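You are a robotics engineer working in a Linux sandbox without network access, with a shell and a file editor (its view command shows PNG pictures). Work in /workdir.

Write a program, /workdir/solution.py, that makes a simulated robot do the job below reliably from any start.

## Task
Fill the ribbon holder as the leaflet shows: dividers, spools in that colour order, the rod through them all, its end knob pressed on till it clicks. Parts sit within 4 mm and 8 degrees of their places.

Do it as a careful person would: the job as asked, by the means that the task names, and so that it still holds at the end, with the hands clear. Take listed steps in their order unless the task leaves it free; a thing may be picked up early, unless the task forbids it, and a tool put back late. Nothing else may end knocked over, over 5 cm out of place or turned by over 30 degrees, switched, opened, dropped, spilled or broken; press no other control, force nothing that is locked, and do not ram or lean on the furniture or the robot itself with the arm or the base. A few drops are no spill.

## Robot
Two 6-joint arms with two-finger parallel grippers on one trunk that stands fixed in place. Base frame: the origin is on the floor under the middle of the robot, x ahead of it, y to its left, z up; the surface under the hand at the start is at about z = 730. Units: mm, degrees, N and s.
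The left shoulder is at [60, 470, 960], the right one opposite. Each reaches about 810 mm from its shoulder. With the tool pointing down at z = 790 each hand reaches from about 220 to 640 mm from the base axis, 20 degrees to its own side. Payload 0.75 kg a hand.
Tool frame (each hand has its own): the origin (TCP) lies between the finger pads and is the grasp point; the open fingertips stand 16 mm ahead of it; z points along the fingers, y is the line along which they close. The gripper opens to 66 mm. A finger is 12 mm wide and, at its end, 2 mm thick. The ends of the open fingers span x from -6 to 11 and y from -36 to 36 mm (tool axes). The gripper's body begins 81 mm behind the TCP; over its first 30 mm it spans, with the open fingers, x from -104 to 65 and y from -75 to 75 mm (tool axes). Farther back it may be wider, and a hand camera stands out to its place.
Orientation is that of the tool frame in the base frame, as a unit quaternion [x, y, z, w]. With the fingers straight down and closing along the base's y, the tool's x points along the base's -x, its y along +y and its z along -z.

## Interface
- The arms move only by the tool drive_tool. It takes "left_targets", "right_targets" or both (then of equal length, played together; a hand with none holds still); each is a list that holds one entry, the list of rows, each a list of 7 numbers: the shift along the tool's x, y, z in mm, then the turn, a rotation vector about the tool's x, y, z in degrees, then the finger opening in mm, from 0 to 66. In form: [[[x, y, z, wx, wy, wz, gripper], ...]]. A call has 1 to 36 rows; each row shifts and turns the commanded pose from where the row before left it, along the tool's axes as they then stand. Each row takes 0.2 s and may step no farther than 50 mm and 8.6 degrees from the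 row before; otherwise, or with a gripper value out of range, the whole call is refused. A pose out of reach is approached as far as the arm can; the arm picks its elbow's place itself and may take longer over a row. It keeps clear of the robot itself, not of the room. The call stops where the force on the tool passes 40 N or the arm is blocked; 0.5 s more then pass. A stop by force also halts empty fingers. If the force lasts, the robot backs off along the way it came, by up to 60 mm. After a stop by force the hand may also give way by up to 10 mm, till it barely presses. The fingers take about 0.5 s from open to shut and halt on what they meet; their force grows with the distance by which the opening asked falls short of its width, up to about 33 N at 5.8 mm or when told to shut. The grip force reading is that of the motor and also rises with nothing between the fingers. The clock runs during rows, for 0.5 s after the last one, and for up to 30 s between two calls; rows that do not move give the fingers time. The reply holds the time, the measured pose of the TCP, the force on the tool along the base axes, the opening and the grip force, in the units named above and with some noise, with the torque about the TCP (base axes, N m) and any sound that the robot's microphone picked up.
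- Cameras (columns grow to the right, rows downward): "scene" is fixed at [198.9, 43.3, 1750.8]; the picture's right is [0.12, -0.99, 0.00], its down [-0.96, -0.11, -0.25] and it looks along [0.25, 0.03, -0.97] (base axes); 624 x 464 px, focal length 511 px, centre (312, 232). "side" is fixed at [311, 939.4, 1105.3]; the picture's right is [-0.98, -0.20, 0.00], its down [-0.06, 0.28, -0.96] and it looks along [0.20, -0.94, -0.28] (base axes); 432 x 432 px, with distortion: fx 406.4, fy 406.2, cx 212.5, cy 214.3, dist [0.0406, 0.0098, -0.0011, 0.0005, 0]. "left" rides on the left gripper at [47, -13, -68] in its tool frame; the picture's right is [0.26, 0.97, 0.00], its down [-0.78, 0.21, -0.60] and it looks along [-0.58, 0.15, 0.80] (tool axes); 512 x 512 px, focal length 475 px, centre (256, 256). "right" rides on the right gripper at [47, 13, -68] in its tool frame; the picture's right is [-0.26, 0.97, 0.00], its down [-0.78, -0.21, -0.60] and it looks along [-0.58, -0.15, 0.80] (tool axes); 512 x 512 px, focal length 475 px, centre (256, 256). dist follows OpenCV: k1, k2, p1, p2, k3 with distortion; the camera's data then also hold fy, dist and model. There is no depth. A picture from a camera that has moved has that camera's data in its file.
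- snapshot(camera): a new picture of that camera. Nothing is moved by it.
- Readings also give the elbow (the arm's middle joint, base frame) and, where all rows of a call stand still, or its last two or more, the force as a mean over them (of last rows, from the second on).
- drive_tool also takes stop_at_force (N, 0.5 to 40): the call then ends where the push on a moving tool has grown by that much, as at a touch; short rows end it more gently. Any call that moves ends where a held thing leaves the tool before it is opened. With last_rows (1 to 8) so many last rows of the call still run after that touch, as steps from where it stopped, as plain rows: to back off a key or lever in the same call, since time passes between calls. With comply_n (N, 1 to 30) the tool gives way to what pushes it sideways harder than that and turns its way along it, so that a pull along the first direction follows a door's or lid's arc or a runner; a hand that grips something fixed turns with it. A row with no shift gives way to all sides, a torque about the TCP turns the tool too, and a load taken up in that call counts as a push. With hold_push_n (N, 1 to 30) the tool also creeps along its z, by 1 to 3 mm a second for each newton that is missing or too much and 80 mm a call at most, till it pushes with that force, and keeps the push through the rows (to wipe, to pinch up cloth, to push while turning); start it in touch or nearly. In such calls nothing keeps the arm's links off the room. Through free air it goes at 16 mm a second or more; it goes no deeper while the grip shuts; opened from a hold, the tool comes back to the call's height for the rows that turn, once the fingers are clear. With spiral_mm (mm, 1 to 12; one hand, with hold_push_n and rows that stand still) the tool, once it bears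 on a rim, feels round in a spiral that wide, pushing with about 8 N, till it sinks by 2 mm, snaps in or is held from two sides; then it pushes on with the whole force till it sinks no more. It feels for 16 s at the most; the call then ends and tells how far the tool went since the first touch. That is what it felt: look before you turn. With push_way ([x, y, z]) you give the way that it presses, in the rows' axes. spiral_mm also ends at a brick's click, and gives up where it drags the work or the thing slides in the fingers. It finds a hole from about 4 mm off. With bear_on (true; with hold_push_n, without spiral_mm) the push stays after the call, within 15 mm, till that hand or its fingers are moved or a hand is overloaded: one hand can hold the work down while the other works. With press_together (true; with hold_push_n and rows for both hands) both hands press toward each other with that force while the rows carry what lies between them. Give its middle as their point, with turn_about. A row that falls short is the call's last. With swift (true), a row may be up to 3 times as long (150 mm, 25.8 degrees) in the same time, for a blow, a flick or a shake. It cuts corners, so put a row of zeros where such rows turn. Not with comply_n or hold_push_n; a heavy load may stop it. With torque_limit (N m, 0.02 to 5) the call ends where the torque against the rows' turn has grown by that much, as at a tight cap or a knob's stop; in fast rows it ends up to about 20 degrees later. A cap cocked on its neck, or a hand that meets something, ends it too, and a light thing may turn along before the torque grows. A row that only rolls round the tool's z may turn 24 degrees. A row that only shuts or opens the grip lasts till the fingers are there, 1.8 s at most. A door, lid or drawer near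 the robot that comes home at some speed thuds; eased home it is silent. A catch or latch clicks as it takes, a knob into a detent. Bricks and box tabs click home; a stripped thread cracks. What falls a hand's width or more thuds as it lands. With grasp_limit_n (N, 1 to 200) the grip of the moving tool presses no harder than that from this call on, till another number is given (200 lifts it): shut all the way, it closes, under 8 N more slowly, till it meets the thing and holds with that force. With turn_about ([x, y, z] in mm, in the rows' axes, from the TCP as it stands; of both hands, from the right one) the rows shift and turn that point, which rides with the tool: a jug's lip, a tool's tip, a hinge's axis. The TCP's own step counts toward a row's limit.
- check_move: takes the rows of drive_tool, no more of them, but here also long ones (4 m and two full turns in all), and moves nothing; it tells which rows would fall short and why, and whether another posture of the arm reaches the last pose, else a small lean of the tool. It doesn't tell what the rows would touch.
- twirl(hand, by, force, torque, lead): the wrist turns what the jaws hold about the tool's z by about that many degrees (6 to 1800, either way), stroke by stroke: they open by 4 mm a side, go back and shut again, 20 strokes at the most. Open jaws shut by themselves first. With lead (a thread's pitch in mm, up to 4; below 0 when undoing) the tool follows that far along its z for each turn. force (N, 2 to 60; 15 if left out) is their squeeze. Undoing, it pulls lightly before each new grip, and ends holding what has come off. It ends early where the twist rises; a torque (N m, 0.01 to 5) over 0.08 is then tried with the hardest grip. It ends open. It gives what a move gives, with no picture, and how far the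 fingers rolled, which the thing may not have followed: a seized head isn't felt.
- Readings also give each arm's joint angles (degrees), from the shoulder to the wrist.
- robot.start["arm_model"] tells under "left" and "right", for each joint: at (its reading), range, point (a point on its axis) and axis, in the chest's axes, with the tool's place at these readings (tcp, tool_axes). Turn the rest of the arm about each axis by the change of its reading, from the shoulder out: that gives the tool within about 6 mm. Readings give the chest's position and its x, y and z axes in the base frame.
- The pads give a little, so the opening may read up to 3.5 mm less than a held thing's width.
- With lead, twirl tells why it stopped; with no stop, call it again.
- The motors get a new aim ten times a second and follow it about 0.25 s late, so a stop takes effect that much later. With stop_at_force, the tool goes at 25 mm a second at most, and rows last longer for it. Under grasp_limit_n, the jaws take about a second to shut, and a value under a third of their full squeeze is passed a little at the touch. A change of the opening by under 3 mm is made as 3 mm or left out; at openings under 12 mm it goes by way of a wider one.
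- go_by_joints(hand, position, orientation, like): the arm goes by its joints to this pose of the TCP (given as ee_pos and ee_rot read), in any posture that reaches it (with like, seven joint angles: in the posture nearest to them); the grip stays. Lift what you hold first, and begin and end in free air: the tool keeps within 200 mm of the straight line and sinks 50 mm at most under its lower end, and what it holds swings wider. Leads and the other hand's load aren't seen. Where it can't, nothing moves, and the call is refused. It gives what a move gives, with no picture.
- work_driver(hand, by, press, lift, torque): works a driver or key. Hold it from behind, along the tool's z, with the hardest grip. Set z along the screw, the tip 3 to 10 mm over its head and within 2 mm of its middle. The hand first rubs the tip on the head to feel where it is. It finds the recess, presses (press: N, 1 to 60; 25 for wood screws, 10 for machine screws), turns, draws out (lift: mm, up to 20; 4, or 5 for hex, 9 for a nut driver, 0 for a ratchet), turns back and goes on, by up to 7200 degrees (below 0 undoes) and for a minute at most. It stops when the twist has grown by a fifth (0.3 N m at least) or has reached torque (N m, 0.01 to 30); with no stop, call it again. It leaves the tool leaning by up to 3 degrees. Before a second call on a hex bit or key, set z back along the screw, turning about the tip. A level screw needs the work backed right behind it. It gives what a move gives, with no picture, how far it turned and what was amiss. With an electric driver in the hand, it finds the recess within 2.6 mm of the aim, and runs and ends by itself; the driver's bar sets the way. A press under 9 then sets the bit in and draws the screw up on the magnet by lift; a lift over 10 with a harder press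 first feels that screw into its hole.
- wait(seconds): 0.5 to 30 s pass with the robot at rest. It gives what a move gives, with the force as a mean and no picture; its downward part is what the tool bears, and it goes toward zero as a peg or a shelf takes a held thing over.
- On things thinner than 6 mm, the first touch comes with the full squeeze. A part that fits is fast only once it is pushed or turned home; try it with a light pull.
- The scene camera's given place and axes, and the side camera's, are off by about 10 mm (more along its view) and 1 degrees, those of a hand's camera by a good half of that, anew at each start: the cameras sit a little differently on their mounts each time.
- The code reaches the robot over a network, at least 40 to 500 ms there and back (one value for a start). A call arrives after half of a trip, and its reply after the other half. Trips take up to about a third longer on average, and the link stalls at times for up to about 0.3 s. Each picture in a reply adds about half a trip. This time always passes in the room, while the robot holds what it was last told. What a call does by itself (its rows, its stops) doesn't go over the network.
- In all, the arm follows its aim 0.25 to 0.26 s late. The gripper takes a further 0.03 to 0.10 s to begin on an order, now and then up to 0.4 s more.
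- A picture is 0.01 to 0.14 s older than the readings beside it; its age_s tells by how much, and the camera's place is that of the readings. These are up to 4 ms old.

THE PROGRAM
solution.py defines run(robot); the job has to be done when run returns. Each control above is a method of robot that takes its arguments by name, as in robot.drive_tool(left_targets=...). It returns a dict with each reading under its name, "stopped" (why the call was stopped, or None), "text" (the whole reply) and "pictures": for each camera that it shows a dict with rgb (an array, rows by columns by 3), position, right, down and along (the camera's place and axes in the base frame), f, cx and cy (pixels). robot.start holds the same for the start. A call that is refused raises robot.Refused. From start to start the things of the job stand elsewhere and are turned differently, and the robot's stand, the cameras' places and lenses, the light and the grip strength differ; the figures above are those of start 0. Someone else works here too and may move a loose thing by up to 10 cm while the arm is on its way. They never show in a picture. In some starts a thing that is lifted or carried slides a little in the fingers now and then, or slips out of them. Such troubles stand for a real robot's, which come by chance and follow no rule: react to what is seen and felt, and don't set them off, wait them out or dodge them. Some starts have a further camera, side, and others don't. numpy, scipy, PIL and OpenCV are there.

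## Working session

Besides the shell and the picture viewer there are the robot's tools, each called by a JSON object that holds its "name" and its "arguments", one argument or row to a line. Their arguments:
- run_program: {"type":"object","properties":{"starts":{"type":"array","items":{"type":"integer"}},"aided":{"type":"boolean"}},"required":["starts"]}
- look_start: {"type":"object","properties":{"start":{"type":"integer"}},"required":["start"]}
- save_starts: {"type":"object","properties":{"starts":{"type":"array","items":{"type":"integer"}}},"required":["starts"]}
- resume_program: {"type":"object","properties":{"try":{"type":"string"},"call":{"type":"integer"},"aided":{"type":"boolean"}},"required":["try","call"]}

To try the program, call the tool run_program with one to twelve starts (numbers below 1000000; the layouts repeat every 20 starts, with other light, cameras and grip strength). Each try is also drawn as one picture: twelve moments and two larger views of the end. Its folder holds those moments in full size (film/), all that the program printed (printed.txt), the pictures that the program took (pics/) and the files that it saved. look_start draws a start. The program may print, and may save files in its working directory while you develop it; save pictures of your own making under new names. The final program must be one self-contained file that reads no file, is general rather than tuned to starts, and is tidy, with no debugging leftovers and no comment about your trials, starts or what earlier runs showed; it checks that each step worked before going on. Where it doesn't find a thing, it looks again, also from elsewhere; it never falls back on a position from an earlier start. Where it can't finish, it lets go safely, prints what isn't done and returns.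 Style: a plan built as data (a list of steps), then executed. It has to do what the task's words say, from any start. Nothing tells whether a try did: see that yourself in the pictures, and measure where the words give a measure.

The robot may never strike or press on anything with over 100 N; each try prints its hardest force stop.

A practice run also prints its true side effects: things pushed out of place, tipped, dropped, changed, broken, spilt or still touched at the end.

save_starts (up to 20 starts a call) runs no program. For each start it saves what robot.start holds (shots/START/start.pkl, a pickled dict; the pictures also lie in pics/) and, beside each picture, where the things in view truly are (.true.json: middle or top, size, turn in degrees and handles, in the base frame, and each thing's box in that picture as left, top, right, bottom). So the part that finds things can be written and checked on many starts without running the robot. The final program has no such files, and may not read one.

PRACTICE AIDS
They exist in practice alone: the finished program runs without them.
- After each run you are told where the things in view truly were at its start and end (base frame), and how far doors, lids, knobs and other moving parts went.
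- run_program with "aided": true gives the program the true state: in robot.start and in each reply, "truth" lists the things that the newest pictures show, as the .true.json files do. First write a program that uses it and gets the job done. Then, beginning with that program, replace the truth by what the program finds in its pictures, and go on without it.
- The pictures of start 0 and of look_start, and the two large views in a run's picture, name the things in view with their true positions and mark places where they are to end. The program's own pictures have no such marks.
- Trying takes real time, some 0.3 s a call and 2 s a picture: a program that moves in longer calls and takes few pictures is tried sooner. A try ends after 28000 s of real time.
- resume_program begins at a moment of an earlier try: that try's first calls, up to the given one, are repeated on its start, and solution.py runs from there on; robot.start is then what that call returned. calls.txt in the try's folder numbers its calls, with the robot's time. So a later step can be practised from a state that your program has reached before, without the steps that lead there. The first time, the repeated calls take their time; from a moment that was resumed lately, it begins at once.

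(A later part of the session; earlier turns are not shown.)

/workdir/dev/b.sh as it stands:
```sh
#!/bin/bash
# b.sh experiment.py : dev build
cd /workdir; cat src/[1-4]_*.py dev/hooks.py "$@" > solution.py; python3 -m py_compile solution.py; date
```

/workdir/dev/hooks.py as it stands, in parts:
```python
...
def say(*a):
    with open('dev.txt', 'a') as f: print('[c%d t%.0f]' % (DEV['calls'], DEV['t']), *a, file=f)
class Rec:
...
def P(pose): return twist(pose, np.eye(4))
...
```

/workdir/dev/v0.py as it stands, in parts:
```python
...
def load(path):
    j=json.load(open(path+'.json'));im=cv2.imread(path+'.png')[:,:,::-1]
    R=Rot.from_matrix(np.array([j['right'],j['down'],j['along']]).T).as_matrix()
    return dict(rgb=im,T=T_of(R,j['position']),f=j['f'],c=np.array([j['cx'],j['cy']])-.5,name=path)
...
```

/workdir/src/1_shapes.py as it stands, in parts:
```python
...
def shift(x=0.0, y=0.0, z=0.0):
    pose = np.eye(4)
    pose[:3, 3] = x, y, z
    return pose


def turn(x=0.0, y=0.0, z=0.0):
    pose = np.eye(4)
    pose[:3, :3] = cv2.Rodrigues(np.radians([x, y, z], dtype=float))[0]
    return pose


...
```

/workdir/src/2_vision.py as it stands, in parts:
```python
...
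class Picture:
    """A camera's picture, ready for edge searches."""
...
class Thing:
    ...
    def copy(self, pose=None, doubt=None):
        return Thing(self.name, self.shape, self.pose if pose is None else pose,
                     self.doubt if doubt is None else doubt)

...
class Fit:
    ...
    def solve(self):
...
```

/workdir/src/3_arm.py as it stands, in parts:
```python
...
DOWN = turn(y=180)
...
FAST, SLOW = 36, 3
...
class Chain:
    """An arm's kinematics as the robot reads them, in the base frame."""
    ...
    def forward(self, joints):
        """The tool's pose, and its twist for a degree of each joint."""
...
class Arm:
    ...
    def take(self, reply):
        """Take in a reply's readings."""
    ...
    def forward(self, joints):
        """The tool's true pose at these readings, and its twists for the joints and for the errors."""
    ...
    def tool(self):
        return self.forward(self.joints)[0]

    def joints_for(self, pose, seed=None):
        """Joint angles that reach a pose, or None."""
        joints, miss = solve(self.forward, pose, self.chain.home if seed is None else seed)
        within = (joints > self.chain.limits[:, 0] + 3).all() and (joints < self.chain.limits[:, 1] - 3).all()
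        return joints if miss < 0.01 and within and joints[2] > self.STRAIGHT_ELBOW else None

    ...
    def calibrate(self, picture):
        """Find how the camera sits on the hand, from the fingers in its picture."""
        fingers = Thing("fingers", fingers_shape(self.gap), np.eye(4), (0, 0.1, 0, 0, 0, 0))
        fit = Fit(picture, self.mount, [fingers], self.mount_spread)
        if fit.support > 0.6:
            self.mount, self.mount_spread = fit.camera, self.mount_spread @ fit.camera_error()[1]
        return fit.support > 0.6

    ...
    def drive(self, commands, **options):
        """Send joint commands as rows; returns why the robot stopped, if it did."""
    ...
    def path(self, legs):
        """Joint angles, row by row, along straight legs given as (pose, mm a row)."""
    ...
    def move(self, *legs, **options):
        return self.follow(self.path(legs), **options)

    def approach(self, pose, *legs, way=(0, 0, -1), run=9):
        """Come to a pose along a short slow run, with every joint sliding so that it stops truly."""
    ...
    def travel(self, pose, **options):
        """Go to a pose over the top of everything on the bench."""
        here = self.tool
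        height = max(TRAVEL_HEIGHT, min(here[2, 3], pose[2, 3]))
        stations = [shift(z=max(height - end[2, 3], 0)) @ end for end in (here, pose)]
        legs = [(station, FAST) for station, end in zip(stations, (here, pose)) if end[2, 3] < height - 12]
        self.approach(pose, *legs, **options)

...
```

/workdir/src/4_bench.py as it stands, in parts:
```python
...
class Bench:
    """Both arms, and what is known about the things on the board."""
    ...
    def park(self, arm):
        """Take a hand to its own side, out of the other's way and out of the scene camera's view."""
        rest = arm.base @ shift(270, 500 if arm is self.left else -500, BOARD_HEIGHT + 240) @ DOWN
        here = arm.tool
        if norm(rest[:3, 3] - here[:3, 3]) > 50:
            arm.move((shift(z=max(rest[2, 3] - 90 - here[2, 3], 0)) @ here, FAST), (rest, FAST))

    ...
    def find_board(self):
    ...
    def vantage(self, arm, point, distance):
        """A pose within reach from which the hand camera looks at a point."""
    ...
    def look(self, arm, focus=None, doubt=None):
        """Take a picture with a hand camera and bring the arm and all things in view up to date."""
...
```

```bash
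cd /workdir; cat > tmp/t.py <<'E'
import sys;sys.path.insert(0,'dev');from dbg import *
for r,tags in (('010',('J4','J1')),('011',('J1','J3'))):
  O,ch=pickle.load(open(f'runs/{r}_start0/out.pkl','rb'))
  for tag in tags:
    o=[x for x in O if x['tag'].startswith(tag)][:26]
    print(r,tag)
    for x in o: print(x['raw'],x['q']-x['raw'],x['p'],np.round(x['cmd'],2)[int(tag[1])-1])
E
python3 tmp/t.py
```

```text
010 J4
[41.3 39.3 64.4 -6.9 69.1 43.4] [ 0.01 -0.01  0.1   0.05 -0.07  0.04] [490.0, 121.9, 886.2] -6.94
[41.3 39.3 64.4 -6.9 69.1 43.4] [ 0.01 -0.01  0.1   0.05 -0.07  0.04] [490.0, 121.9, 886.2] -6.86
[41.3 39.3 64.4 -6.9 69.1 43.4] [ 0.02 -0.02  0.13  0.04 -0.08  0.05] [489.9, 121.9, 886.2] -6.78
[41.3 39.3 64.4 -6.9 69.1 43.4] [ 0.03 -0.06  0.13  0.04 -0.05  0.05] [489.8, 121.9, 886.5] -6.7
[41.3 39.3 64.4 -6.3 69.2 43.3] [ 0.03  0.05  0.    0.05 -0.02  0.07] [488.5, 120.5, 885.9] -6.62
[41.3 39.3 64.4 -6.2 69.2 43.3] [ 0.03  0.05  0.   -0.05 -0.02  0.07] [488.5, 120.5, 885.9] -6.54
[41.3 39.3 64.4 -6.2 69.2 43.3] [ 0.03  0.03  0.04 -0.05 -0.03  0.08] [488.4, 120.5, 885.9] -6.46
[41.3 39.3 64.4 -6.2 69.2 43.3] [ 0.03  0.03  0.03 -0.05 -0.02  0.08] [488.4, 120.5, 886.0] -6.38
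[41.3 39.3 64.4 -6.2 69.2 43.3] [ 0.03  0.02  0.02 -0.05 -0.    0.08] [488.4, 120.5, 886.1] -6.3
[41.3 39.3 64.2 -6.2 69.3 43.3] [ 0.03  0.06 -0.01 -0.13  0.01  0.08] [489.1, 120.3, 887.0] -6.22
[41.3 39.3 64.2 -6.2 69.3 43.3] [ 0.03  0.03  0.01 -0.13  0.01  0.09] [489.0, 120.3, 887.1] -6.14
[41.3 39.3 64.2 -6.2 69.3 43.3] [ 0.04  0.06 -0.06 -0.13  0.05  0.08] [489.1, 120.2, 887.2] -6.06
[41.3 39.3 64.2 -5.7 69.3 43.4] [-0.    0.16 -0.27  0.06  0.18 -0.04] [488.1, 118.6, 887.1] -5.98
[41.3 39.3 64.1 -5.8 69.3 43.4] [ 0.01  0.12 -0.07  0.07  0.05  0.  ] [488.3, 118.7, 887.1] -5.9
[41.3 39.3 64.1 -5.8 69.3 43.4] [ 0.01  0.12 -0.07  0.07  0.05  0.  ] [488.3, 118.7, 887.1] -5.82
[41.3 39.3 64.1 -5.8 69.3 43.4] [ 0.01  0.09 -0.05  0.07  0.06  0.01] [488.2, 118.7, 887.2] -5.74
[41.3 39.3 64.1 -5.5 69.6 43.3] [0.02 0.02 0.02 0.02 0.01 0.03] [486.8, 118.8, 887.3] -5.66
[41.3 39.3 64.1 -5.5 69.6 43.3] [ 0.01  0.04 -0.02  0.02  0.03  0.02] [486.9, 118.8, 887.4] -5.58
[41.3 39.3 64.1 -5.5 69.6 43.3] [ 0.01  0.04 -0.02  0.02  0.03  0.02] [486.9, 118.8, 887.4] -5.5
[41.3 39.3 64.1 -5.5 69.6 43.3] [ 0.01  0.04 -0.02  0.02  0.03  0.02] [486.9, 118.8, 887.4] -5.42
[41.3 39.3 64.1 -5.5 69.6 43.3] [0.02 0.02 0.02 0.02 0.01 0.03] [486.8, 118.8, 887.3] -5.34
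[41.3 39.3 64.7 -5.3 69.  43.3] [ 0.05  0.08 -0.13 -0.03  0.1   0.06] [485.9, 118.5, 884.4] -5.26
[41.3 39.3 64.7 -5.3 69.  43.3] [ 0.05  0.08 -0.13 -0.03  0.1   0.06] [485.9, 118.5, 884.4] -5.18
[41.3 39.3 64.7 -5.3 69.  43.3] [ 0.02  0.03 -0.04  0.07 -0.02 -0.1 ] [485.9, 118.4, 884.4] -5.1
[41.3 39.3 64.7 -5.3 69.  43.3] [ 0.02  0.03 -0.05  0.07 -0.01 -0.1 ] [485.9, 118.4, 884.5] -5.18
[41.3 39.3 64.7 -5.3 69.  43.3] [ 0.02  0.03 -0.05  0.07 -0.01 -0.1 ] [485.9, 118.4, 884.5] -5.26
010 J1
[41.3 38.9 64.7 -6.8 69.2 43.4] [-0.01  0.04 -0.05 -0.05  0.04  0.11] [489.4, 122.7, 888.7] 41.39
[41.3 38.9 64.7 -6.8 69.2 43.4] [-0.01  0.07 -0.12 -0.05  0.08  0.1 ] [489.5, 122.6, 888.8] 41.42
[41.3 38.9 64.2 -6.8 69.4 43.4] [-0.03  0.06 -0.07 -0.02  0.01  0.04] [490.8, 121.6, 891.3] 41.45
[41.3 38.9 64.2 -6.8 69.4 43.4] [-0.03  0.05 -0.08 -0.01  0.02  0.04] [490.8, 121.6, 891.4] 41.48
[41.3 38.9 64.1 -6.8 69.4 43.4] [ 0.01  0.08 -0.03 -0.02  0.05  0.07] [490.7, 121.3, 891.4] 41.51
[41.3 38.9 64.1 -6.8 69.4 43.4] [ 0.04  0.08 -0.01 -0.02  0.03  0.1 ] [490.5, 121.1, 891.3] 41.54
[41.3 38.9 64.2 -6.8 69.4 43.4] [ 0.04  0.07 -0.06 -0.03 -0.01  0.11] [490.4, 121.1, 891.1] 41.57
[41.3 38.9 64.2 -6.8 69.4 43.4] [ 0.05  0.06 -0.02 -0.03 -0.04  0.13] [490.3, 121.1, 891.0] 41.6
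[41.4 38.9 64.2 -6.8 69.4 43.4] [-0.03  0.04  0.07 -0.03 -0.11  0.15] [490.1, 121.1, 890.7] 41.63
[41.4 39.  64.2 -6.8 69.4 43.4] [-0.03 -0.07  0.11 -0.04 -0.14  0.16] [490.0, 121.1, 890.6] 41.66
[41.5 39.  64.2 -6.8 69.4 43.5] [-0.05 -0.03  0.01  0.05  0.01 -0.01] [489.3, 120.4, 890.7] 41.69
[41.5 39.  64.2 -6.8 69.3 43.5] [-0.05 -0.02  0.02  0.05  0.1  -0.01] [489.3, 120.4, 890.6] 41.72
[41.5 39.  64.2 -6.8 69.4 43.6] [-0.02 -0.02  0.04  0.04 -0.02 -0.08] [489.1, 120.2, 890.5] 41.75
[41.5 39.  64.2 -6.8 69.4 43.6] [-0.01 -0.01  0.01  0.04 -0.   -0.07] [489.1, 120.1, 890.5] 41.78
[41.5 39.  64.4 -6.5 69.3 43.2] [ 0.03  0.03 -0.04  0.01 -0.01 -0.04] [488.0, 119.4, 889.3] 41.81
[41.5 39.  64.4 -6.5 69.3 43.2] [ 0.04 -0.09  0.22  0.01 -0.32 -0.  ] [487.9, 119.3, 889.1] 41.84
[41.5 39.  64.4 -6.5 69.3 43.2] [ 0.04  0.01  0.05  0.   -0.08 -0.02] [487.8, 119.4, 889.0] 41.87
[41.5 39.  64.4 -6.5 69.2 43.2] [ 0.04  0.02  0.06  0.    0.   -0.01] [487.8, 119.4, 888.9] 41.9
[41.5 39.  64.6 -6.5 69.1 43.2] [ 0.03 -0.05  0.15 -0.01 -0.12  0.  ] [487.5, 119.8, 888.0] 41.93
[41.5 39.  64.7 -6.5 69.1 43.2] [ 0.03 -0.07  0.12 -0.01 -0.18  0.01] [487.4, 119.9, 887.8] 41.96
[41.5 39.  64.7 -6.5 69.1 43.2] [ 0.01  0.   -0.    0.09 -0.04 -0.05] [487.3, 119.8, 887.7] 41.99
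[41.5 39.  64.7 -6.5 69.1 43.2] [ 0.01 -0.   -0.01  0.09 -0.02 -0.05] [487.3, 119.8, 887.8] 42.02
[41.6 39.  64.7 -6.5 69.1 43.2] [-0.09 -0.   -0.01  0.09 -0.02 -0.05] [487.3, 119.8, 887.8] 42.05
[41.6 39.  64.7 -6.5 69.1 43.1] [-0.07 -0.01  0.    0.09 -0.04 -0.05] [487.2, 119.7, 887.8] 42.08
[41.6 39.  64.7 -6.5 69.1 43.1] [-0.06  0.01 -0.02  0.09 -0.04 -0.04] [487.2, 119.6, 887.7] 42.11
[41.7 39.  64.7 -6.5 69.  43.1] [ 0.   -0.08  0.15 -0.02 -0.09  0.05] [486.3, 118.7, 887.8] 42.14
011 J1
[41.5 39.5 65.  -7.  69.1 43.5] [ 0.02  0.04 -0.07 -0.    0.16 -0.01] [486.7, 122.8, 881.4] 41.4
[41.5 39.5 65.  -7.  69.1 43.5] [ 0.03  0.05 -0.08 -0.01  0.17  0.1 ] [486.7, 122.8, 881.4] 41.44
[41.5 39.5 65.  -7.  69.1 43.5] [ 0.02  0.07 -0.1  -0.01  0.17  0.1 ] [486.8, 122.8, 881.3] 41.48
[41.5 39.5 65.  -7.  69.1 43.6] [ 0.02  0.07 -0.1  -0.01  0.17 -0.  ] [486.8, 122.8, 881.3] 41.52
[41.5 39.5 65.  -7.  69.2 43.7] [ 0.02  0.07 -0.11 -0.01  0.08  0.02] [486.8, 122.8, 881.3] 41.56
[41.5 39.6 65.  -7.  69.2 43.7] [ 0.02 -0.03 -0.11 -0.01  0.08  0.02] [486.8, 122.8, 881.3] 41.6
[41.5 39.6 64.9 -7.  69.4 43.3] [ 0.01  0.   -0.01  0.   -0.    0.06] [486.5, 123.1, 881.0] 41.64
[41.5 39.6 64.8 -7.  69.4 43.3] [ 0.05  0.11 -0.05 -0.09  0.11  0.11] [486.6, 123.0, 880.7] 41.68
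[41.5 39.7 64.8 -7.  69.4 43.3] [ 0.05  0.01 -0.05 -0.09  0.11  0.11] [486.6, 123.0, 880.7] 41.72
[41.5 39.7 64.8 -7.  69.4 43.3] [ 0.06  0.03 -0.08 -0.09  0.12  0.11] [486.6, 122.9, 880.7] 41.76
[41.5 39.7 64.8 -7.  69.4 43.3] [ 0.06  0.03 -0.08 -0.09  0.12  0.11] [486.6, 122.9, 880.7] 41.8
[41.7 39.7 64.8 -7.  69.4 43.3] [ 0.06  0.04 -0.09 -0.1   0.13  0.09] [485.4, 121.4, 880.6] 41.84
[41.7 39.7 64.7 -7.  69.5 43.3] [ 0.06  0.04  0.01 -0.1   0.03  0.09] [485.4, 121.4, 880.6] 41.88
[41.7 39.7 64.7 -7.  69.5 43.3] [ 0.07  0.06 -0.02 -0.1   0.04  0.1 ] [485.4, 121.3, 880.6] 41.92
[41.7 39.7 64.7 -7.  69.5 43.4] [ 0.05  0.    0.1  -0.01 -0.11 -0.03] [485.3, 121.2, 880.5] 41.96
[41.7 39.7 64.7 -7.  69.5 43.4] [ 0.06  0.02  0.07 -0.01 -0.09 -0.03] [485.3, 121.1, 880.5] 41.92
[41.8 39.8 64.7 -7.  69.5 43.4] [-0.02 -0.   -0.06 -0.1   0.05  0.01] [485.4, 121.1, 880.5] 41.88
[41.8 39.8 64.7 -7.  69.5 43.4] [-0.01  0.01 -0.09 -0.1   0.06  0.02] [485.4, 121.0, 880.5] 41.84
[41.8 39.8 64.7 -7.  69.2 43.4] [-0.04  0.04 -0.07 -0.01  0.07 -0.02] [486.0, 120.4, 880.2] 41.8
[41.8 39.8 64.7 -7.  69.1 43.4] [-0.03  0.06 -0.09 -0.01  0.17 -0.01] [486.0, 120.3, 880.1] 41.76
[41.8 39.8 64.8 -7.  69.1 43.4] [-0.04  0.05 -0.15 -0.01  0.14 -0.02] [486.0, 120.4, 880.0] 41.72
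[41.8 39.8 65.  -7.  69.1 43.4] [-0.06 -0.01 -0.02  0.06 -0.05 -0.03] [485.3, 120.9, 878.8] 41.68
[41.8 39.8 65.  -7.  69.  43.4] [-0.06 -0.01 -0.01  0.06  0.04 -0.03] [485.3, 120.9, 878.7] 41.64
[41.8 39.8 65.1 -7.  69.  43.4] [-0.06 -0.01 -0.02  0.06 -0.05 -0.02] [485.2, 121.0, 878.3] 41.6
[41.7 39.8 65.1 -7.  69.  43.4] [ 0.03  0.   -0.05  0.06 -0.04 -0.03] [485.3, 121.0, 878.3] 41.56
[41.7 39.8 65.1 -7.  69.  43.4] [ 0.03 -0.01 -0.02  0.06 -0.05 -0.03] [485.3, 121.1, 878.3] 41.52
011 J3
[41.4 41.  64.9 -7.  69.  43.4] [-0.01 -0.05  0.06  0.09 -0.06 -0.09] [486.4, 124.3, 867.8] 64.63
[41.4 40.9 65.1 -7.  69.  43.4] [ 0.01  0.05  0.02 -0.   -0.14 -0.02] [486.1, 124.7, 867.0] 64.73
[41.4 40.9 65.1 -7.  69.  43.4] [ 0.01  0.02  0.08 -0.01 -0.16 -0.02] [486.0, 124.8, 867.0] 64.83
[41.4 40.9 65.4 -7.  68.9 43.4] [ 0.01  0.04 -0.09 -0.02  0.12 -0.02] [485.1, 125.7, 866.1] 64.93
[41.4 40.9 65.5 -7.  68.9 43.4] [ 0.01 -0.04  0.   -0.03 -0.   -0.01] [484.8, 126.0, 865.8] 65.03
[41.4 40.8 65.5 -7.  68.9 43.4] [-0.    0.04  0.02 -0.03 -0.   -0.02] [484.8, 126.1, 865.9] 65.13
[41.4 40.8 65.6 -7.  68.9 43.4] [ 0.01  0.03 -0.05 -0.03 -0.02 -0.01] [484.7, 126.1, 865.9] 65.23
[41.4 40.8 65.9 -7.  68.8 43.4] [-0.   -0.05  0.13  0.04 -0.07 -0.  ] [483.3, 127.1, 864.1] 65.33
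[41.4 40.8 65.9 -7.  68.8 43.4] [ 0.   -0.06  0.1   0.04 -0.03  0.11] [483.3, 127.1, 864.3] 65.43
[41.4 40.7 66.  -7.  68.8 43.4] [-0.   -0.01  0.14  0.04 -0.12  0.  ] [483.1, 127.3, 864.1] 65.53
[41.4 40.7 66.2 -7.  68.8 43.4] [-0.01  0.01  0.01  0.03 -0.05 -0.  ] [482.7, 127.8, 863.5] 65.63
[41.4 40.7 66.2 -7.  68.8 43.4] [-0.01  0.01  0.    0.03 -0.03 -0.  ] [482.7, 127.8, 863.6] 65.73
[41.4 40.7 66.6 -7.  68.6 43.4] [-0.02 -0.03  0.07  0.09 -0.02 -0.  ] [481.4, 128.8, 861.5] 65.83
[41.4 40.7 66.6 -7.  68.6 43.4] [-0.02 -0.04  0.05  0.09  0.01 -0.01] [481.4, 128.8, 861.7] 65.93
[41.4 40.6 66.6 -7.  68.6 43.4] [-0.02  0.03  0.12  0.09 -0.03 -0.  ] [481.3, 128.9, 861.6] 66.03
[41.4 40.6 66.7 -7.  68.6 43.4] [-0.03 -0.    0.07  0.09 -0.04 -0.  ] [481.2, 129.0, 861.7] 65.93
[41.4 40.6 66.7 -7.  68.7 43.4] [-0.03 -0.02  0.05  0.09 -0.11 -0.  ] [481.2, 129.0, 861.9] 65.83
[41.4 40.6 66.6 -7.  68.7 43.4] [ 0.01  0.03 -0.06  0.01  0.13  0.03] [481.3, 128.9, 862.5] 65.73
[41.4 40.6 66.2 -7.  69.1 43.4] [-0.01 -0.06  0.07  0.03 -0.06  0.09] [482.0, 128.5, 864.8] 65.63
[41.4 40.6 66.2 -7.  69.1 43.4] [-0.02 -0.06  0.02  0.03 -0.02  0.08] [482.1, 128.5, 865.0] 65.53
[41.4 40.5 65.7 -7.  69.4 43.4] [-0.04  0.08 -0.06  0.06  0.05 -0.  ] [483.3, 127.6, 867.6] 65.43
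[41.4 40.5 65.7 -7.  69.4 43.4] [-0.04  0.1  -0.13  0.06  0.11 -0.01] [483.4, 127.5, 867.8] 65.33
[41.4 40.5 65.7 -7.  69.4 43.4] [-0.04 -0.01  0.03  0.07 -0.11  0.  ] [483.5, 127.4, 868.0] 65.23
[41.4 40.5 65.6 -7.  69.4 43.4] [-0.02 -0.05  0.18  0.06 -0.12  0.02] [483.3, 127.4, 868.1] 65.13
[41.4 40.5 65.4 -6.8 69.3 43.3] [ 0.01 -0.04  0.01 -0.03 -0.06  0.1 ] [484.3, 125.6, 870.0] 65.03
[41.4 40.5 65.4 -6.8 69.3 43.4] [ 0.01 -0.03 -0.03 -0.03 -0.03 -0.01] [484.4, 125.6, 870.1] 64.93
```

```bash
cd /workdir; cat > dev/e10.py <<'E'

def sync(arm, q=None):
    q = arm.joints if q is None else q
    T=arm.chain.forward(q)[0]
    r=arm.robot.go_by_joints(hand=arm.side,position=T[:3,3].tolist(),orientation=Rotation.from_matrix(T[:3,:3]).as_quat().tolist(),like=np.insert(q,2,0).tolist())
    arm.take(r);arm.aim=T;arm.command=q
def holder_truth(bench):
    r=bench.robot.snapshot(camera='side') if 'side' in bench.robot.start['pictures'] else bench.robot.snapshot(camera='scene')
    return [(t.get('centre'),t.get('yaw')) for t in r['truth'] if t['name']=='ribbon holder']
def run(robot):
    robot = Rec(robot)
    bench = Bench(robot); OUT=[]
    L,R=bench.arms
    for arm in bench.arms:
        arm.calibrate(Picture(robot.start['pictures'][arm.side])); sync(arm)
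        arm.lag={1: np.r_[-0.15, 0.3, 0.0, -0.1, -0.2, -0.2], -1: np.r_[0.15, 2.0, 0.6, 0.25, 0.3, 0.2]}
    bench.find_board()
    say([t for t in robot.start['truth'] if t['name']=='ribbon holder'])
    L.travel(bench.vantage(L, np.array([-20, 0, 0.]), 280)); bench.look(L)
    def rec(tag):
        r=L.reply
        OUT.append(dict(tag=tag,cmd=L.command,q=L.joints,raw=np.array(r['left_joint angles'])[Chain.REAL],tool=L.tool,F=np.r_[L.force,r['left_torque']],t=r['clock']))
    try:
        L.opening=0
        pose=shift(-100,40,16+6)@turn(y=-10)@DOWN
        L.travel(shift(z=30)@pose); bench.look(L); L.approach(pose)
        c0=L.command; Jz=np.linalg.solve(L.forward(L.joints)[1],[0,0,-1,0,0,0])
        for d in [0,3,6,9,12,15,18,22,26,30,26,22,18,12,6,0]:
            s=L.drive([c0+Jz*d]*4); rec('press'); say('press',d,P(L.tool)[:3],L.force,L.joints-L.command)
            if s or L.force[2]>30: break
        L.move((shift(z=60)@L.tool,FAST))
        pose=shift(0,76+10,16+38)@turn(y=-10)@DOWN
        L.travel(shift(z=30)@pose); bench.look(L); L.approach(pose); say(holder_truth(bench))
        c0=L.command; Jy=np.linalg.solve(L.forward(L.joints)[1],[0,-1,0,0,0,0])
        for d in [0,3,6,9,12,15,18,21,24,28]:
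            s=L.drive([c0+Jy*d]*4); rec('push'); say('push',d,P(L.tool)[:3],L.force,L.joints-L.command, holder_truth(bench) if d>8 and d%2==0 else '')
            if s or abs(L.force[1])>25 or L.tool[1,3]<70: break
        L.drive([c0]); L.move((shift(0,10,80)@L.tool,FAST)); sync(L)
        rng=np.random.default_rng(0)
        q0=L.joints_for(shift(0,14,110)@turn(y=-10)@DOWN,L.joints)
        pats={'slow':(.8,[1,1,.7,.42,.18,0]),'one':(.8,[1,1,0]),'two':(1.5,[1,1,.4,0]),'big':(2.5,[1,1,.6,.3,.1,0]),'bigone':(2.5,[1,1,0]),'ring':(1.5,[1,-.7,.5,-.35,.2,-.1,0])}
        for name,(amp,prof) in pats.items():
            w=np.array([1,1,1,1,-1,1.])*amp+[0,1.8,.5,.3,-.3,.3]
            for k in range(12):
                q=q0+rng.uniform(-.4,.4,6)
                L.drive([q-w*s for s in prof]); rec(name)
    finally: pickle.dump((OUT,L.chain.__dict__),open('out.pkl','wb'))
    bench.park(L)
E
dev/b.sh dev/e10.py
```

```text
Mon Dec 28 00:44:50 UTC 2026
```

{"name": "run_program", "arguments": {
  "starts": [0,12],
  "aided": true
}}

```text
start 0: the program ran to its end; ended at 181 s after 113 calls; force stops 0; side effects: none; picture: runs/012_start0/film.png
truly, at the start (base frame, mm): ribbon spool middle [380.0, -25.0, 765.0], turned 0.0 degrees; ribbon spool middle [380.0, -181.0, 765.0], turned 0.0 degrees; ribbon spool middle [380.0, -129.0, 765.0], turned 0.0 degrees; ribbon spool middle [380.0, 27.0, 765.0], turned 0.0 degrees; ribbon spool middle [380.0, -77.0, 765.0], turned 0.0 degrees; divider middle [530.0, -68.0, 759.0], turned -90.0 degrees; divider middle [530.0, -108.0, 759.0], turned -90.0 degrees; divider middle [530.0, -148.0, 759.0], turned -90.0 degrees; divider middle [530.0, -188.0, 759.0], turned -90.0 degrees; spool rod middle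 [360.0, 324.0, 757.0], turned -179.0 degrees; end knob middle [346.0, 133.0, 748.0], turned 7.0 degrees; ribbon work board middle [450.0, 122.0, 744.0], turned -90.0 degrees; ribbon holder middle [490.0, 122.0, 767.0], turned -90.0 degrees
truly, at the end (base frame, mm): ribbon spool middle [380.0, -25.0, 766.0], turned 0.0 degrees; ribbon spool middle [380.0, -181.0, 766.0], turned 0.0 degrees; ribbon spool middle [380.0, -129.0, 766.0], turned 0.0 degrees; ribbon spool middle [380.0, 27.0, 766.0], turned 0.0 degrees; ribbon spool middle [380.0, -77.0, 766.0], turned 0.0 degrees; divider middle [530.0, -68.0, 759.0], turned -90.0 degrees; divider middle [530.0, -108.0, 759.0], turned -90.0 degrees; divider middle [530.0, -148.0, 759.0], turned -90.0 degrees; divider middle [530.0, -188.0, 759.0], turned -90.0 degrees; spool rod middle [360.0, 324.0, 757.0], turned -179.0 degrees; end knob middle [346.0, 133.0, 748.0], turned 7.0 degrees; leaf pane middle [446.0, 608.0, 739.0], turned 0.0 degrees; leaf pane middle [444.0, 692.0, 739.0], turned -94.0 degrees; leaf pane middle [552.0, 596.0, 739.0], turned 144.0 degrees; leaf pane middle [545.0, 674.0, 739.0], turned 38.0 degrees

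start 12: the program ran to its end; ended at 183 s after 111 calls; force stops 0; side effects: none; picture: runs/012_start12/film.png
truly, at the start (base frame, mm): ribbon spool middle [380.0, 25.0, 765.0], turned 0.0 degrees; ribbon spool middle [380.0, -131.0, 765.0], turned 0.0 degrees; ribbon spool middle [380.0, -79.0, 765.0], turned 0.0 degrees; ribbon spool middle [380.0, 77.0, 765.0], turned 0.0 degrees; ribbon spool middle [380.0, -27.0, 765.0], turned 0.0 degrees; divider middle [530.0, -18.0, 759.0], turned -90.0 degrees; divider middle [530.0, -58.0, 759.0], turned -90.0 degrees; divider middle [530.0, -98.0, 759.0], turned -90.0 degrees; divider middle [530.0, -138.0, 759.0], turned -90.0 degrees; spool rod middle [360.0, 374.0, 757.0], turned -179.0 degrees; end knob middle [402.0, 276.0, 748.0], turned -127.0 degrees; ribbon work board middle [450.0, 172.0, 744.0], turned -90.0 degrees; ribbon holder middle [490.0, 172.0, 767.0], turned -90.0 degrees
truly, at the end (base frame, mm): ribbon spool middle [380.0, 25.0, 765.0], turned 0.0 degrees; ribbon spool middle [380.0, -131.0, 765.0], turned 0.0 degrees; ribbon spool middle [380.0, -79.0, 765.0], turned 0.0 degrees; ribbon spool middle [380.0, 77.0, 765.0], turned 0.0 degrees; ribbon spool middle [380.0, -27.0, 765.0], turned 0.0 degrees; divider middle [530.0, -18.0, 759.0], turned -90.0 degrees; divider middle [530.0, -58.0, 759.0], turned -90.0 degrees; divider middle [530.0, -98.0, 759.0], turned -90.0 degrees; divider middle [530.0, -138.0, 759.0], turned -90.0 degrees; spool rod middle [360.0, 374.0, 757.0], turned -179.0 degrees; end knob middle [402.0, 276.0, 748.0], turned -127.0 degrees; leaf pane middle [446.0, 658.0, 739.0], turned 0.0 degrees; leaf pane middle [444.0, 742.0,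 739.0], turned -94.0 degrees; leaf pane middle [552.0, 646.0, 739.0], turned 144.0 degrees
```

```bash
cd /workdir; for s in 0 12; do cut -c1-260 runs/012_start$s/dev.txt; done; cat > tmp/t.py <<'E'
import sys;sys.path.insert(0,'dev');from dbg import *
g=lib();C=g['Chain'].__new__(g['Chain']);
for s in (0,12):
  O,ch=pickle.load(open(f'runs/012_start{s}/out.pkl','rb'));C.__dict__.update(ch)
  for tag in ('slow','one','two','big','bigone','ring'):
    o=[x for x in O if x['tag']==tag][1:]
    d=np.array([x['q']-x['cmd'] for x in o]);e=np.array([g['twist'](C.forward(x['q'])[0],C.forward(x['cmd'])[0]) for x in o])
    print(s,tag,'mean',d.mean(0),'sd',d.std(0),'cart sd',e.std(0))
E
python3 tmp/t.py
```

```text
[c5 t8] [{'name': 'ribbon holder', 'centre': [490.0, 122.0, 767.0], 'size': [152.0, 72.0, 53.0], 'yaw': -90.0, 'tilt': 0, 'foot_top_z': [740.0, 793.0]}]
[c7 t12]   look l n735 sup0.83 dtool [  4.3 -16.7  -1.9   1.   -2.5   0.3] board:277/0.84 holder:419/0.82 d1:15/0.87 knob:16/1.00 
[c9 t16]   look l n65 sup0.42 dtool [-0.  -0.1  0.3 -0.1  0.1 -0. ] board:31/0.87 holder:34/0.01 
[c11 t19] press 0 [-100.5   41.8   21.6] [-3.2  2.8  1.7] [-0.2  0.2  0.7  0.3  0.6 -0.3]
[c12 t20] press 3 [-99.4  40.8  18.6] [-4.6  3.3  2.9] [-0.2  0.4  0.3  0.4  0.8 -0.4]
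[c13 t22] press 6 [-98.6  39.2  16.3] [-1.9  2.   6.1] [-0.1  0.4  0.3  0.   0.4  0.1]
[c14 t23] press 9 [-98.   38.7  16.2] [-2.2  1.8 11.3] [-0.1 -0.   0.3 -0.1  0.5 -0. ]
[c15 t25] press 12 [-97.6  38.4  16.1] [-5.7  4.6 15.4] [-0.1 -0.4  0.4 -0.2  0.6  0.1]
[c16 t26] press 15 [-97.   38.   16.1] [-6.6  6.1 21.3] [-0.1 -0.8  0.4 -0.1  0.8 -0.1]
[c17 t27] press 18 [-96.6  37.7  16. ] [-9.4 10.6 26. ] [-0.1 -1.1  0.3  0.   1.3 -0.3]
[c18 t29] press 22 [-95.5  36.7  16.2] [-12.8  11.8  31.8] [-0.1 -1.7  0.4 -0.1  1.1 -0.5]
[c21 t33]   look l n240 sup0.94 dtool [ 0.4 -4.7  1.   0.   0.2  0.1] board:51/1.00 holder:189/0.93 
[c23 t35] [([490.0, 122.0, 767.0], -90.0)]
[c24 t37] push 0 [ 0.6 86.5 52.8] [-0.2  0.   2.4] [ 0.3  0.4  0.3 -0.2 -0.2  0.4] 
[c25 t38] push 3 [-0.1 87.  51.1] [-2.8  2.   1.8] [-0.   0.3  0.8 -0.1 -0.4  0.3] 
[c26 t40] push 6 [-1.1 85.2 50.1] [-5.1  4.5  1.5] [-0.1  0.3  1.1 -0.2 -0.5  0.3] 
[c27 t41] push 9 [ 0.5 84.3 50.5] [-6.5  5.   2.9] [-0.4  0.2  1.2 -0.2 -0.6  0.2] 
[c29 t42] push 12 [ 1.7 82.5 50.9] [-5.4  5.1  1.8] [-0.5  0.3  1.  -0.3 -0.4  0.2] [([491.0, 119.0, 767.0], -90.0)]
[c30 t44] push 15 [ 1.6 80.8 51.3] [-6.2  5.9  3.1] [-0.6  0.2  1.  -0.3 -0.3 -0.1] 
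[c32 t45] push 18 [ 1.8 77.9 51.9] [-6.8  6.1  3.2] [-0.7  0.1  1.  -0.3 -0.2 -0.2] [([492.0, 115.0, 767.0], -90.0)]
[c33 t47] push 21 [ 2.1 74.9 52.1] [-7.   6.4  3.8] [-0.7  0.2  0.9 -0.3 -0.1 -0.2] 
[c35 t48] push 24 [ 2.5 72.2 52.8] [-7.3  5.7  3.2] [-0.8  0.1  0.8 -0.3 -0.  -0.3] [([492.0, 110.0, 767.0], -90.0)]
[c37 t50] push 28 [ 3.2 69.4 52.8] [-7.  7.  4.] [-0.9  0.1  0.9 -0.4 -0.2 -0.2] [([493.0, 107.0, 767.0], -91.0)]
[c5 t8] [{'name': 'ribbon holder', 'centre': [490.0, 172.0, 767.0], 'size': [152.0, 72.0, 53.0], 'yaw': -90.0, 'tilt': 0, 'foot_top_z': [740.0, 793.0]}]
[c7 t12]   look l n729 sup0.86 dtool [ 7.8  5.9 -0.1 -0.7 -2.3 -4.4] board:214/0.90 holder:389/0.82 green:86/0.91 knob:33/0.88 
[c9 t16]   look l n162 sup0.80 dtool [ 0.1 -1.4  0.3 -0.2  0.1 -0.1] board:69/0.96 holder:46/0.65 knob:47/0.72 
[c11 t20] press 0 [-99.8  40.2  21.9] [ 1.3 -1.   2.8] [-0.2  0.1  0.2 -0.1 -0.   0.1]
[c12 t21] press 3 [-100.8   40.8   17.4] [-1.5  1.4  3.4] [-0.1  0.3  0.2 -0.1  0.1  0.2]
[c13 t22] press 6 [-100.2   40.2   17. ] [-1.3  1.2  8.2] [-0.1 -0.1  0.2 -0.2  0.2  0.3]
[c14 t24] press 9 [-99.8  40.   17. ] [-4.1  2.7 16.1] [-0.1 -0.5  0.2 -0.   0.5  0. ]
[c15 t25] press 12 [-99.4  39.9  17. ] [-6.9  5.2 22.8] [-0.1 -0.9  0.2  0.1  0.9 -0.4]
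[c16 t27] press 15 [-99.1  39.3  17. ] [-9.1  7.5 30.6] [-0.  -1.4  0.3 -0.1  0.9 -0.2]
[c19 t31]   look l n277 sup0.95 dtool [-1.  -0.2  0.2  0.3 -0.   0.3] board:82/1.00 holder:195/0.93 
[c21 t33] [([490.0, 172.0, 767.0], -90.0)]
[c22 t35] push 0 [ 0.  87.  52.5] [ 0.8 -0.5  2.4] [ 0.1  0.3  0.2  0.3  0.1 -0.4] 
[c23 t36] push 3 [-0.4 87.1 51.6] [-3.2  1.7  2.4] [-0.3  0.2  0.6  0.4 -0.2 -0.4] 
[c24 t38] push 6 [-2.1 85.  49.9] [-6.7  2.8  1.6] [-0.2  0.2  0.9  0.3 -0.2 -0.3] 
[c25 t39] push 9 [-1.7 84.5 49.7] [-6.4  4.6  2. ] [-0.5  0.1  1.1  0.2 -0.3 -0.3] 
[c27 t40] push 12 [-1.3 82.5 50.3] [-7.4  4.1  3.2] [-0.6  0.   1.1 -0.  -0.3 -0.2] [([491.0, 170.0, 767.0], -90.0)]
[c28 t42] push 15 [-0.3 80.5 50.5] [-7.1  6.1  5.2] [-0.7  0.1  0.9  0.1 -0.  -0.4] 
[c30 t43] push 18 [ 0.1 77.8 50.8] [-5.7  5.8  3.8] [-0.8  0.1  0.9  0.  -0.1 -0.4] [([491.0, 165.0, 767.0], -90.0)]
[c31 t45] push 21 [ 0.6 75.4 51.1] [-7.4  4.8  3.6] [-0.9  0.1  0.8  0.1 -0.  -0.6] 
[c33 t46] push 24 [ 1.2 72.4 51.5] [-6.1  5.9  3.8] [-1.   0.1  0.6  0.1  0.1 -0.7] [([492.0, 160.0, 767.0], -90.0)]
[c35 t48] push 28 [ 1.  68.5 50.7] [-6.3  6.3  3.4] [-1.   0.2  0.6  0.1 -0.  -0.6] [([493.0, 156.0, 767.0], -90.0)]
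0 slow mean [-0.19  0.37  0.31 -0.01 -0.02 -0.23] sd [0.09 0.22 0.34 0.13 0.28 0.16] cart sd [0.71 0.76 0.92 0.13 0.16 0.17]
0 one mean [-0.3   0.22  0.51  0.03 -0.04 -0.43] sd [0.14 0.41 0.8  0.14 0.51 0.2 ] cart sd [1.76 1.26 1.34 0.2  0.13 0.13]
0 two mean [-0.06  0.29  0.29 -0.11  0.06 -0.14] sd [0.14 0.26 0.47 0.09 0.29 0.17] cart sd [1.12 1.33 0.94 0.12 0.1  0.1 ]
0 big mean [-0.13  0.19  0.61 -0.06 -0.27 -0.12] sd [0.15 0.16 0.21 0.13 0.16 0.18] cart sd [1.03 0.85 0.94 0.09 0.12 0.15]
0 bigone mean [ 0.1   0.13  0.57 -0.07 -0.13 -0.  ] sd [0.2  0.28 0.64 0.16 0.41 0.31] cart sd [1.6  1.6  1.27 0.09 0.11 0.14]
0 ring mean [ 0.02  1.    0.7   0.04 -0.19 -0.01] sd [0.17 0.24 0.3  0.09 0.29 0.21] cart sd [1.2  1.42 1.41 0.15 0.22 0.1 ]
12 slow mean [-0.19  0.3   0.14 -0.07  0.1  -0.1 ] sd [0.08 0.06 0.2  0.15 0.16 0.19] cart sd [0.49 0.85 0.95 0.13 0.1  0.13]
12 one mean [-0.13  0.19  0.12 -0.04  0.2  -0.13] sd [0.09 0.18 0.16 0.13 0.1  0.17] cart sd [0.67 0.71 1.   0.14 0.05 0.14]
12 two mean [-0.11  0.17  0.27 -0.    0.15 -0.25] sd [0.11 0.24 0.32 0.14 0.17 0.24] cart sd [1.   0.79 0.68 0.11 0.08 0.13]
12 big mean [-0.18  0.45 -0.05 -0.04  0.19 -0.26] sd [0.13 0.11 0.15 0.15 0.17 0.15] cart sd [0.61 0.69 0.52 0.13 0.1  0.15]
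12 bigone mean [ 0.    0.3   0.02 -0.12  0.32 -0.16] sd [0.17 0.13 0.26 0.08 0.28 0.21] cart sd [1.08 1.14 1.14 0.08 0.07 0.08]
12 ring mean [-0.14  1.04  0.27  0.12  0.34 -0.08] sd [0.1  0.24 0.35 0.11 0.26 0.12] cart sd [0.95 1.01 1.22 0.15 0.15 0.14]
```

```bash
cd /workdir; cat > tmp/t.py <<'E'
import sys;sys.path.insert(0,'dev');from dbg import *
g=lib();C=g['Chain'].__new__(g['Chain']);
for s in (0,12):
  O,ch=pickle.load(open(f'runs/012_start{s}/out.pkl','rb'));C.__dict__.update(ch)
  for x in O:
    if x['tag'] in('press','push'):
      T,J=C.forward(x['q']);J=J.copy();J[:3]*=180/np.pi/1000
      print(s,x['tag'],'F',x['F'],'tau',J.T@x['F'],'d',x['q']-x['cmd'])
E
python3 tmp/t.py
cat > dev/e11.py <<'E'

def sync(arm, q=None):
    q = arm.joints if q is None else q
    T=arm.chain.forward(q)[0]
    r=arm.robot.go_by_joints(hand=arm.side,position=T[:3,3].tolist(),orientation=Rotation.from_matrix(T[:3,:3]).as_quat().tolist(),like=np.insert(q,2,0).tolist())
    arm.take(r);arm.aim=T;arm.command=q
def run(robot):
    robot = Rec(robot)
    bench = Bench(robot); OUT=[]; rng=np.random.default_rng(1)
    for arm in bench.arms:
        arm.base=np.eye(4); sync(arm)
    def rec(arm,tag,w):
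        r=arm.reply
        OUT.append(dict(side=arm.side,tag=tag,w=w,cmd=arm.command,q=arm.joints,raw=np.array(r[arm.side+'_joint angles'])[Chain.REAL],F=np.r_[arm.force,r[arm.side+'_torque']],t=r['clock']))
    try:
      for arm,s in zip(bench.arms,(1,-1)):
        other=bench.arms[s>0]
        other.move((shift(270,-500*s,980)@DOWN,FAST),free=False)
        n=0
        while n<14:
            pose=shift(rng.uniform(260,580),s*rng.uniform(-60,430),rng.uniform(860,900))@turn(z=rng.uniform(-30,30))@turn(y=-rng.uniform(0,35))@DOWN
            q0=arm.joints_for(pose)
            if q0 is None: continue
            n+=1
            arm.move((pose,FAST),free=False)
            for k in range(3):
                w=rng.choice([-1,1],6); w[1:3]=(1,1) if k==0 else w[1:3]
                c=q0-np.array([0,1.2,.3,0,0,0])+w*np.array([.15,.9,.2,.15,.2,.2])
                a=w*np.array([1.2,3.,1.6,1.4,1.4,1.4])
                arm.drive([c-a*x for x in (.5,1,1,.7,.45,.26,.12,.04,0)]); rec(arm,'go',w)
                if k==0:
                    J=np.linalg.solve(arm.chain.forward(q0)[1],[0,0,-1,0,0,0])
                    arm.drive([c+J*d for d in (1,2.2,3.4,4.4,5)]); rec(arm,'down',w)
    finally: pickle.dump((OUT,[a.chain.__dict__ for a in bench.arms]),open('out.pkl','wb'))
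E
dev/b.sh dev/e11.py
```

```text
0 press F [-3.2   2.8   1.7   0.16  0.15  0.03] tau [0.01 0.3  1.57 0.08 1.02 0.01] d [-0.21  0.22  0.72  0.31  0.57 -0.25]
0 press F [-4.6   3.3   2.9   0.13  0.18  0.04] tau [0.26 0.03 1.85 0.2  1.25 0.02] d [-0.23  0.43  0.3   0.38  0.78 -0.35]
0 press F [-1.9   2.    6.1   0.15  0.2   0.03] tau [-0.12 -1.96 -0.02 -0.01  0.67  0.01] d [-0.09  0.36  0.31  0.03  0.38  0.06]
0 press F [-2.2   1.8  11.3   0.2   0.28  0.04] tau [ 0.03 -4.22 -1.11 -0.01  0.66  0.01] d [-0.08 -0.02  0.33 -0.05  0.49 -0.02]
0 press F [-5.7   4.6  15.4   0.19  0.32  0.  ] tau [ 0.21 -5.17 -0.21  0.05  1.44 -0.02] d [-0.06 -0.44  0.43 -0.16  0.58  0.06]
0 press F [-6.6   6.1  21.3   0.21  0.39  0.06] tau [-0.08 -7.46 -0.82  0.01  1.71  0.03] d [-0.08 -0.81  0.39 -0.09  0.82 -0.06]
0 press F [-9.4  10.6  26.    0.3   0.47 -0.02] tau [-0.65 -8.44  0.32 -0.19  2.77 -0.06] d [-0.09 -1.13  0.26  0.03  1.25 -0.33]
0 press F [-12.8   11.8   31.8    0.29   0.52  -0.02] tau [ -0.01 -10.45   0.29  -0.01   3.2   -0.06] d [-0.09 -1.71  0.4  -0.09  1.12 -0.49]
0 push F [-0.2   0.    2.4   0.01  0.12 -0.01] tau [ 0.06 -1.07 -0.49  0.03  0.07 -0.01] d [ 0.27  0.4   0.3  -0.17 -0.2   0.4 ]
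0 push F [-2.8   2.    1.8  -0.04  0.04 -0.01] tau [-0.14 -0.31  0.8   0.02  0.64 -0.  ] d [-0.04  0.33  0.81 -0.12 -0.4   0.32]
0 push F [-5.1   4.5   1.5  -0.12 -0.18  0.03] tau [-0.66  0.18  1.87 -0.1   1.09  0.04] d [-0.08  0.27  1.13 -0.17 -0.52  0.33]
0 push F [-6.5   5.    2.9  -0.16 -0.13  0.01] tau [-0.49 -0.27  2.03 -0.02  1.35  0.03] d [-0.36  0.22  1.16 -0.23 -0.61  0.21]
0 push F [-5.4   5.1   1.8  -0.13 -0.19 -0.02] tau [-0.79  0.1   1.96 -0.17  1.18 -0.  ] d [-0.52  0.26  0.97 -0.33 -0.42  0.23]
0 push F [-6.2   5.9   3.1  -0.13 -0.17 -0.05] tau [-0.88 -0.36  2.02 -0.22  1.39 -0.03] d [-0.64  0.17  1.04 -0.33 -0.26 -0.12]
0 push F [-6.8   6.1   3.2  -0.12 -0.19 -0.03] tau [-0.81 -0.33  2.19 -0.2   1.5  -0.01] d [-0.66  0.13  0.98 -0.32 -0.18 -0.15]
0 push F [-7.    6.4   3.8  -0.14 -0.14 -0.05] tau [-0.85 -0.55  2.17 -0.19  1.58 -0.03] d [-0.69  0.15  0.89 -0.31 -0.11 -0.18]
0 push F [-7.3   5.7   3.2  -0.15 -0.17 -0.01] tau [-0.49 -0.31  2.24 -0.05  1.53  0.01] d [-0.75  0.13  0.8  -0.29 -0.01 -0.25]
0 push F [-7.    7.    4.   -0.16 -0.15 -0.05] tau [-1.08 -0.64  2.18 -0.25  1.62 -0.03] d [-0.9   0.09  0.88 -0.38 -0.17 -0.22]
12 press F [ 1.3  -1.    2.8   0.08  0.13  0.06] tau [-0.05 -1.34 -1.14 -0.02 -0.21  0.04] d [-0.16  0.09  0.2  -0.1  -0.03  0.11]
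12 press F [-1.5   1.4   3.4   0.13  0.15  0.07] tau [-0.16 -0.8   0.37  0.03  0.56  0.05] d [-0.12  0.28  0.19 -0.08  0.12  0.25]
12 press F [-1.3   1.2   8.2   0.1   0.19  0.05] tau [-0.13 -2.84 -0.75 -0.03  0.43  0.03] d [-0.09 -0.08  0.21 -0.15  0.23  0.31]
12 press F [-4.1   2.7  16.1   0.13  0.3   0.02] tau [ 0.1  -5.4  -0.97 -0.01  0.98 -0.01] d [-0.11 -0.53  0.25 -0.04  0.46  0.04]
12 press F [-6.9   5.2  22.8   0.18  0.38 -0.02] tau [ 0.   -7.34 -0.67 -0.08  1.7  -0.05] d [-0.14 -0.9   0.16  0.13  0.89 -0.42]
12 press F [-9.1   7.5  30.6   0.19  0.48  0.02] tau [-0.26 -9.88 -0.89 -0.11  2.25 -0.02] d [-0.04 -1.37  0.29 -0.12  0.92 -0.25]
12 push F [ 0.8  -0.5   2.4   0.02  0.18  0.05] tau [ 0.   -1.14 -0.81  0.06 -0.07  0.05] d [ 0.08  0.27  0.17  0.27  0.05 -0.36]
12 push F [-3.2   1.7   2.4  -0.08 -0.07 -0.01] tau [-0.07 -0.63  0.67  0.02  0.57  0.  ] d [-0.26  0.16  0.58  0.37 -0.17 -0.4 ]
12 push F [-6.7   2.8   1.6  -0.11 -0.15  0.01] tau [0.16 0.3  2.18 0.15 1.21 0.03] d [-0.23  0.19  0.89  0.25 -0.2  -0.28]
12 push F [-6.4   4.6   2.   -0.16 -0.12 -0.03] tau [-0.63  0.21  2.29 -0.07  1.33 -0.01] d [-0.49  0.13  1.06  0.15 -0.26 -0.35]
12 push F [-7.4   4.1   3.2  -0.14 -0.11  0.  ] tau [-0.23 -0.25  2.24  0.06  1.45  0.02] d [-0.56  0.03  1.12 -0.04 -0.26 -0.18]
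12 push F [-7.1   6.1   5.2  -0.18 -0.11  0.  ] tau [-1.15 -1.12  1.94 -0.2   1.55  0.02] d [-0.75  0.13  0.86  0.1  -0.02 -0.35]
12 push F [-5.7   5.8   3.8  -0.14 -0.1  -0.05] tau [-1.25 -0.66  1.8  -0.3   1.33 -0.03] d [-0.8   0.1   0.87  0.04 -0.1  -0.37]
12 push F [-7.4   4.8   3.6  -0.13 -0.13 -0.08] tau [-0.41 -0.42  2.21 -0.08  1.5  -0.06] d [-0.91  0.1   0.8   0.09 -0.04 -0.62]
12 push F [-6.1   5.9   3.8  -0.12 -0.08 -0.05] tau [-1.18 -0.58  1.96 -0.28  1.44 -0.03] d [-0.95  0.15  0.6   0.13  0.1  -0.71]
12 push F [-6.3   6.3   3.4  -0.12 -0.15 -0.05] tau [-1.29 -0.38  2.14 -0.33  1.47 -0.03] d [-0.98  0.22  0.65  0.14 -0.02 -0.61]
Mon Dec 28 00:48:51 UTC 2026
```

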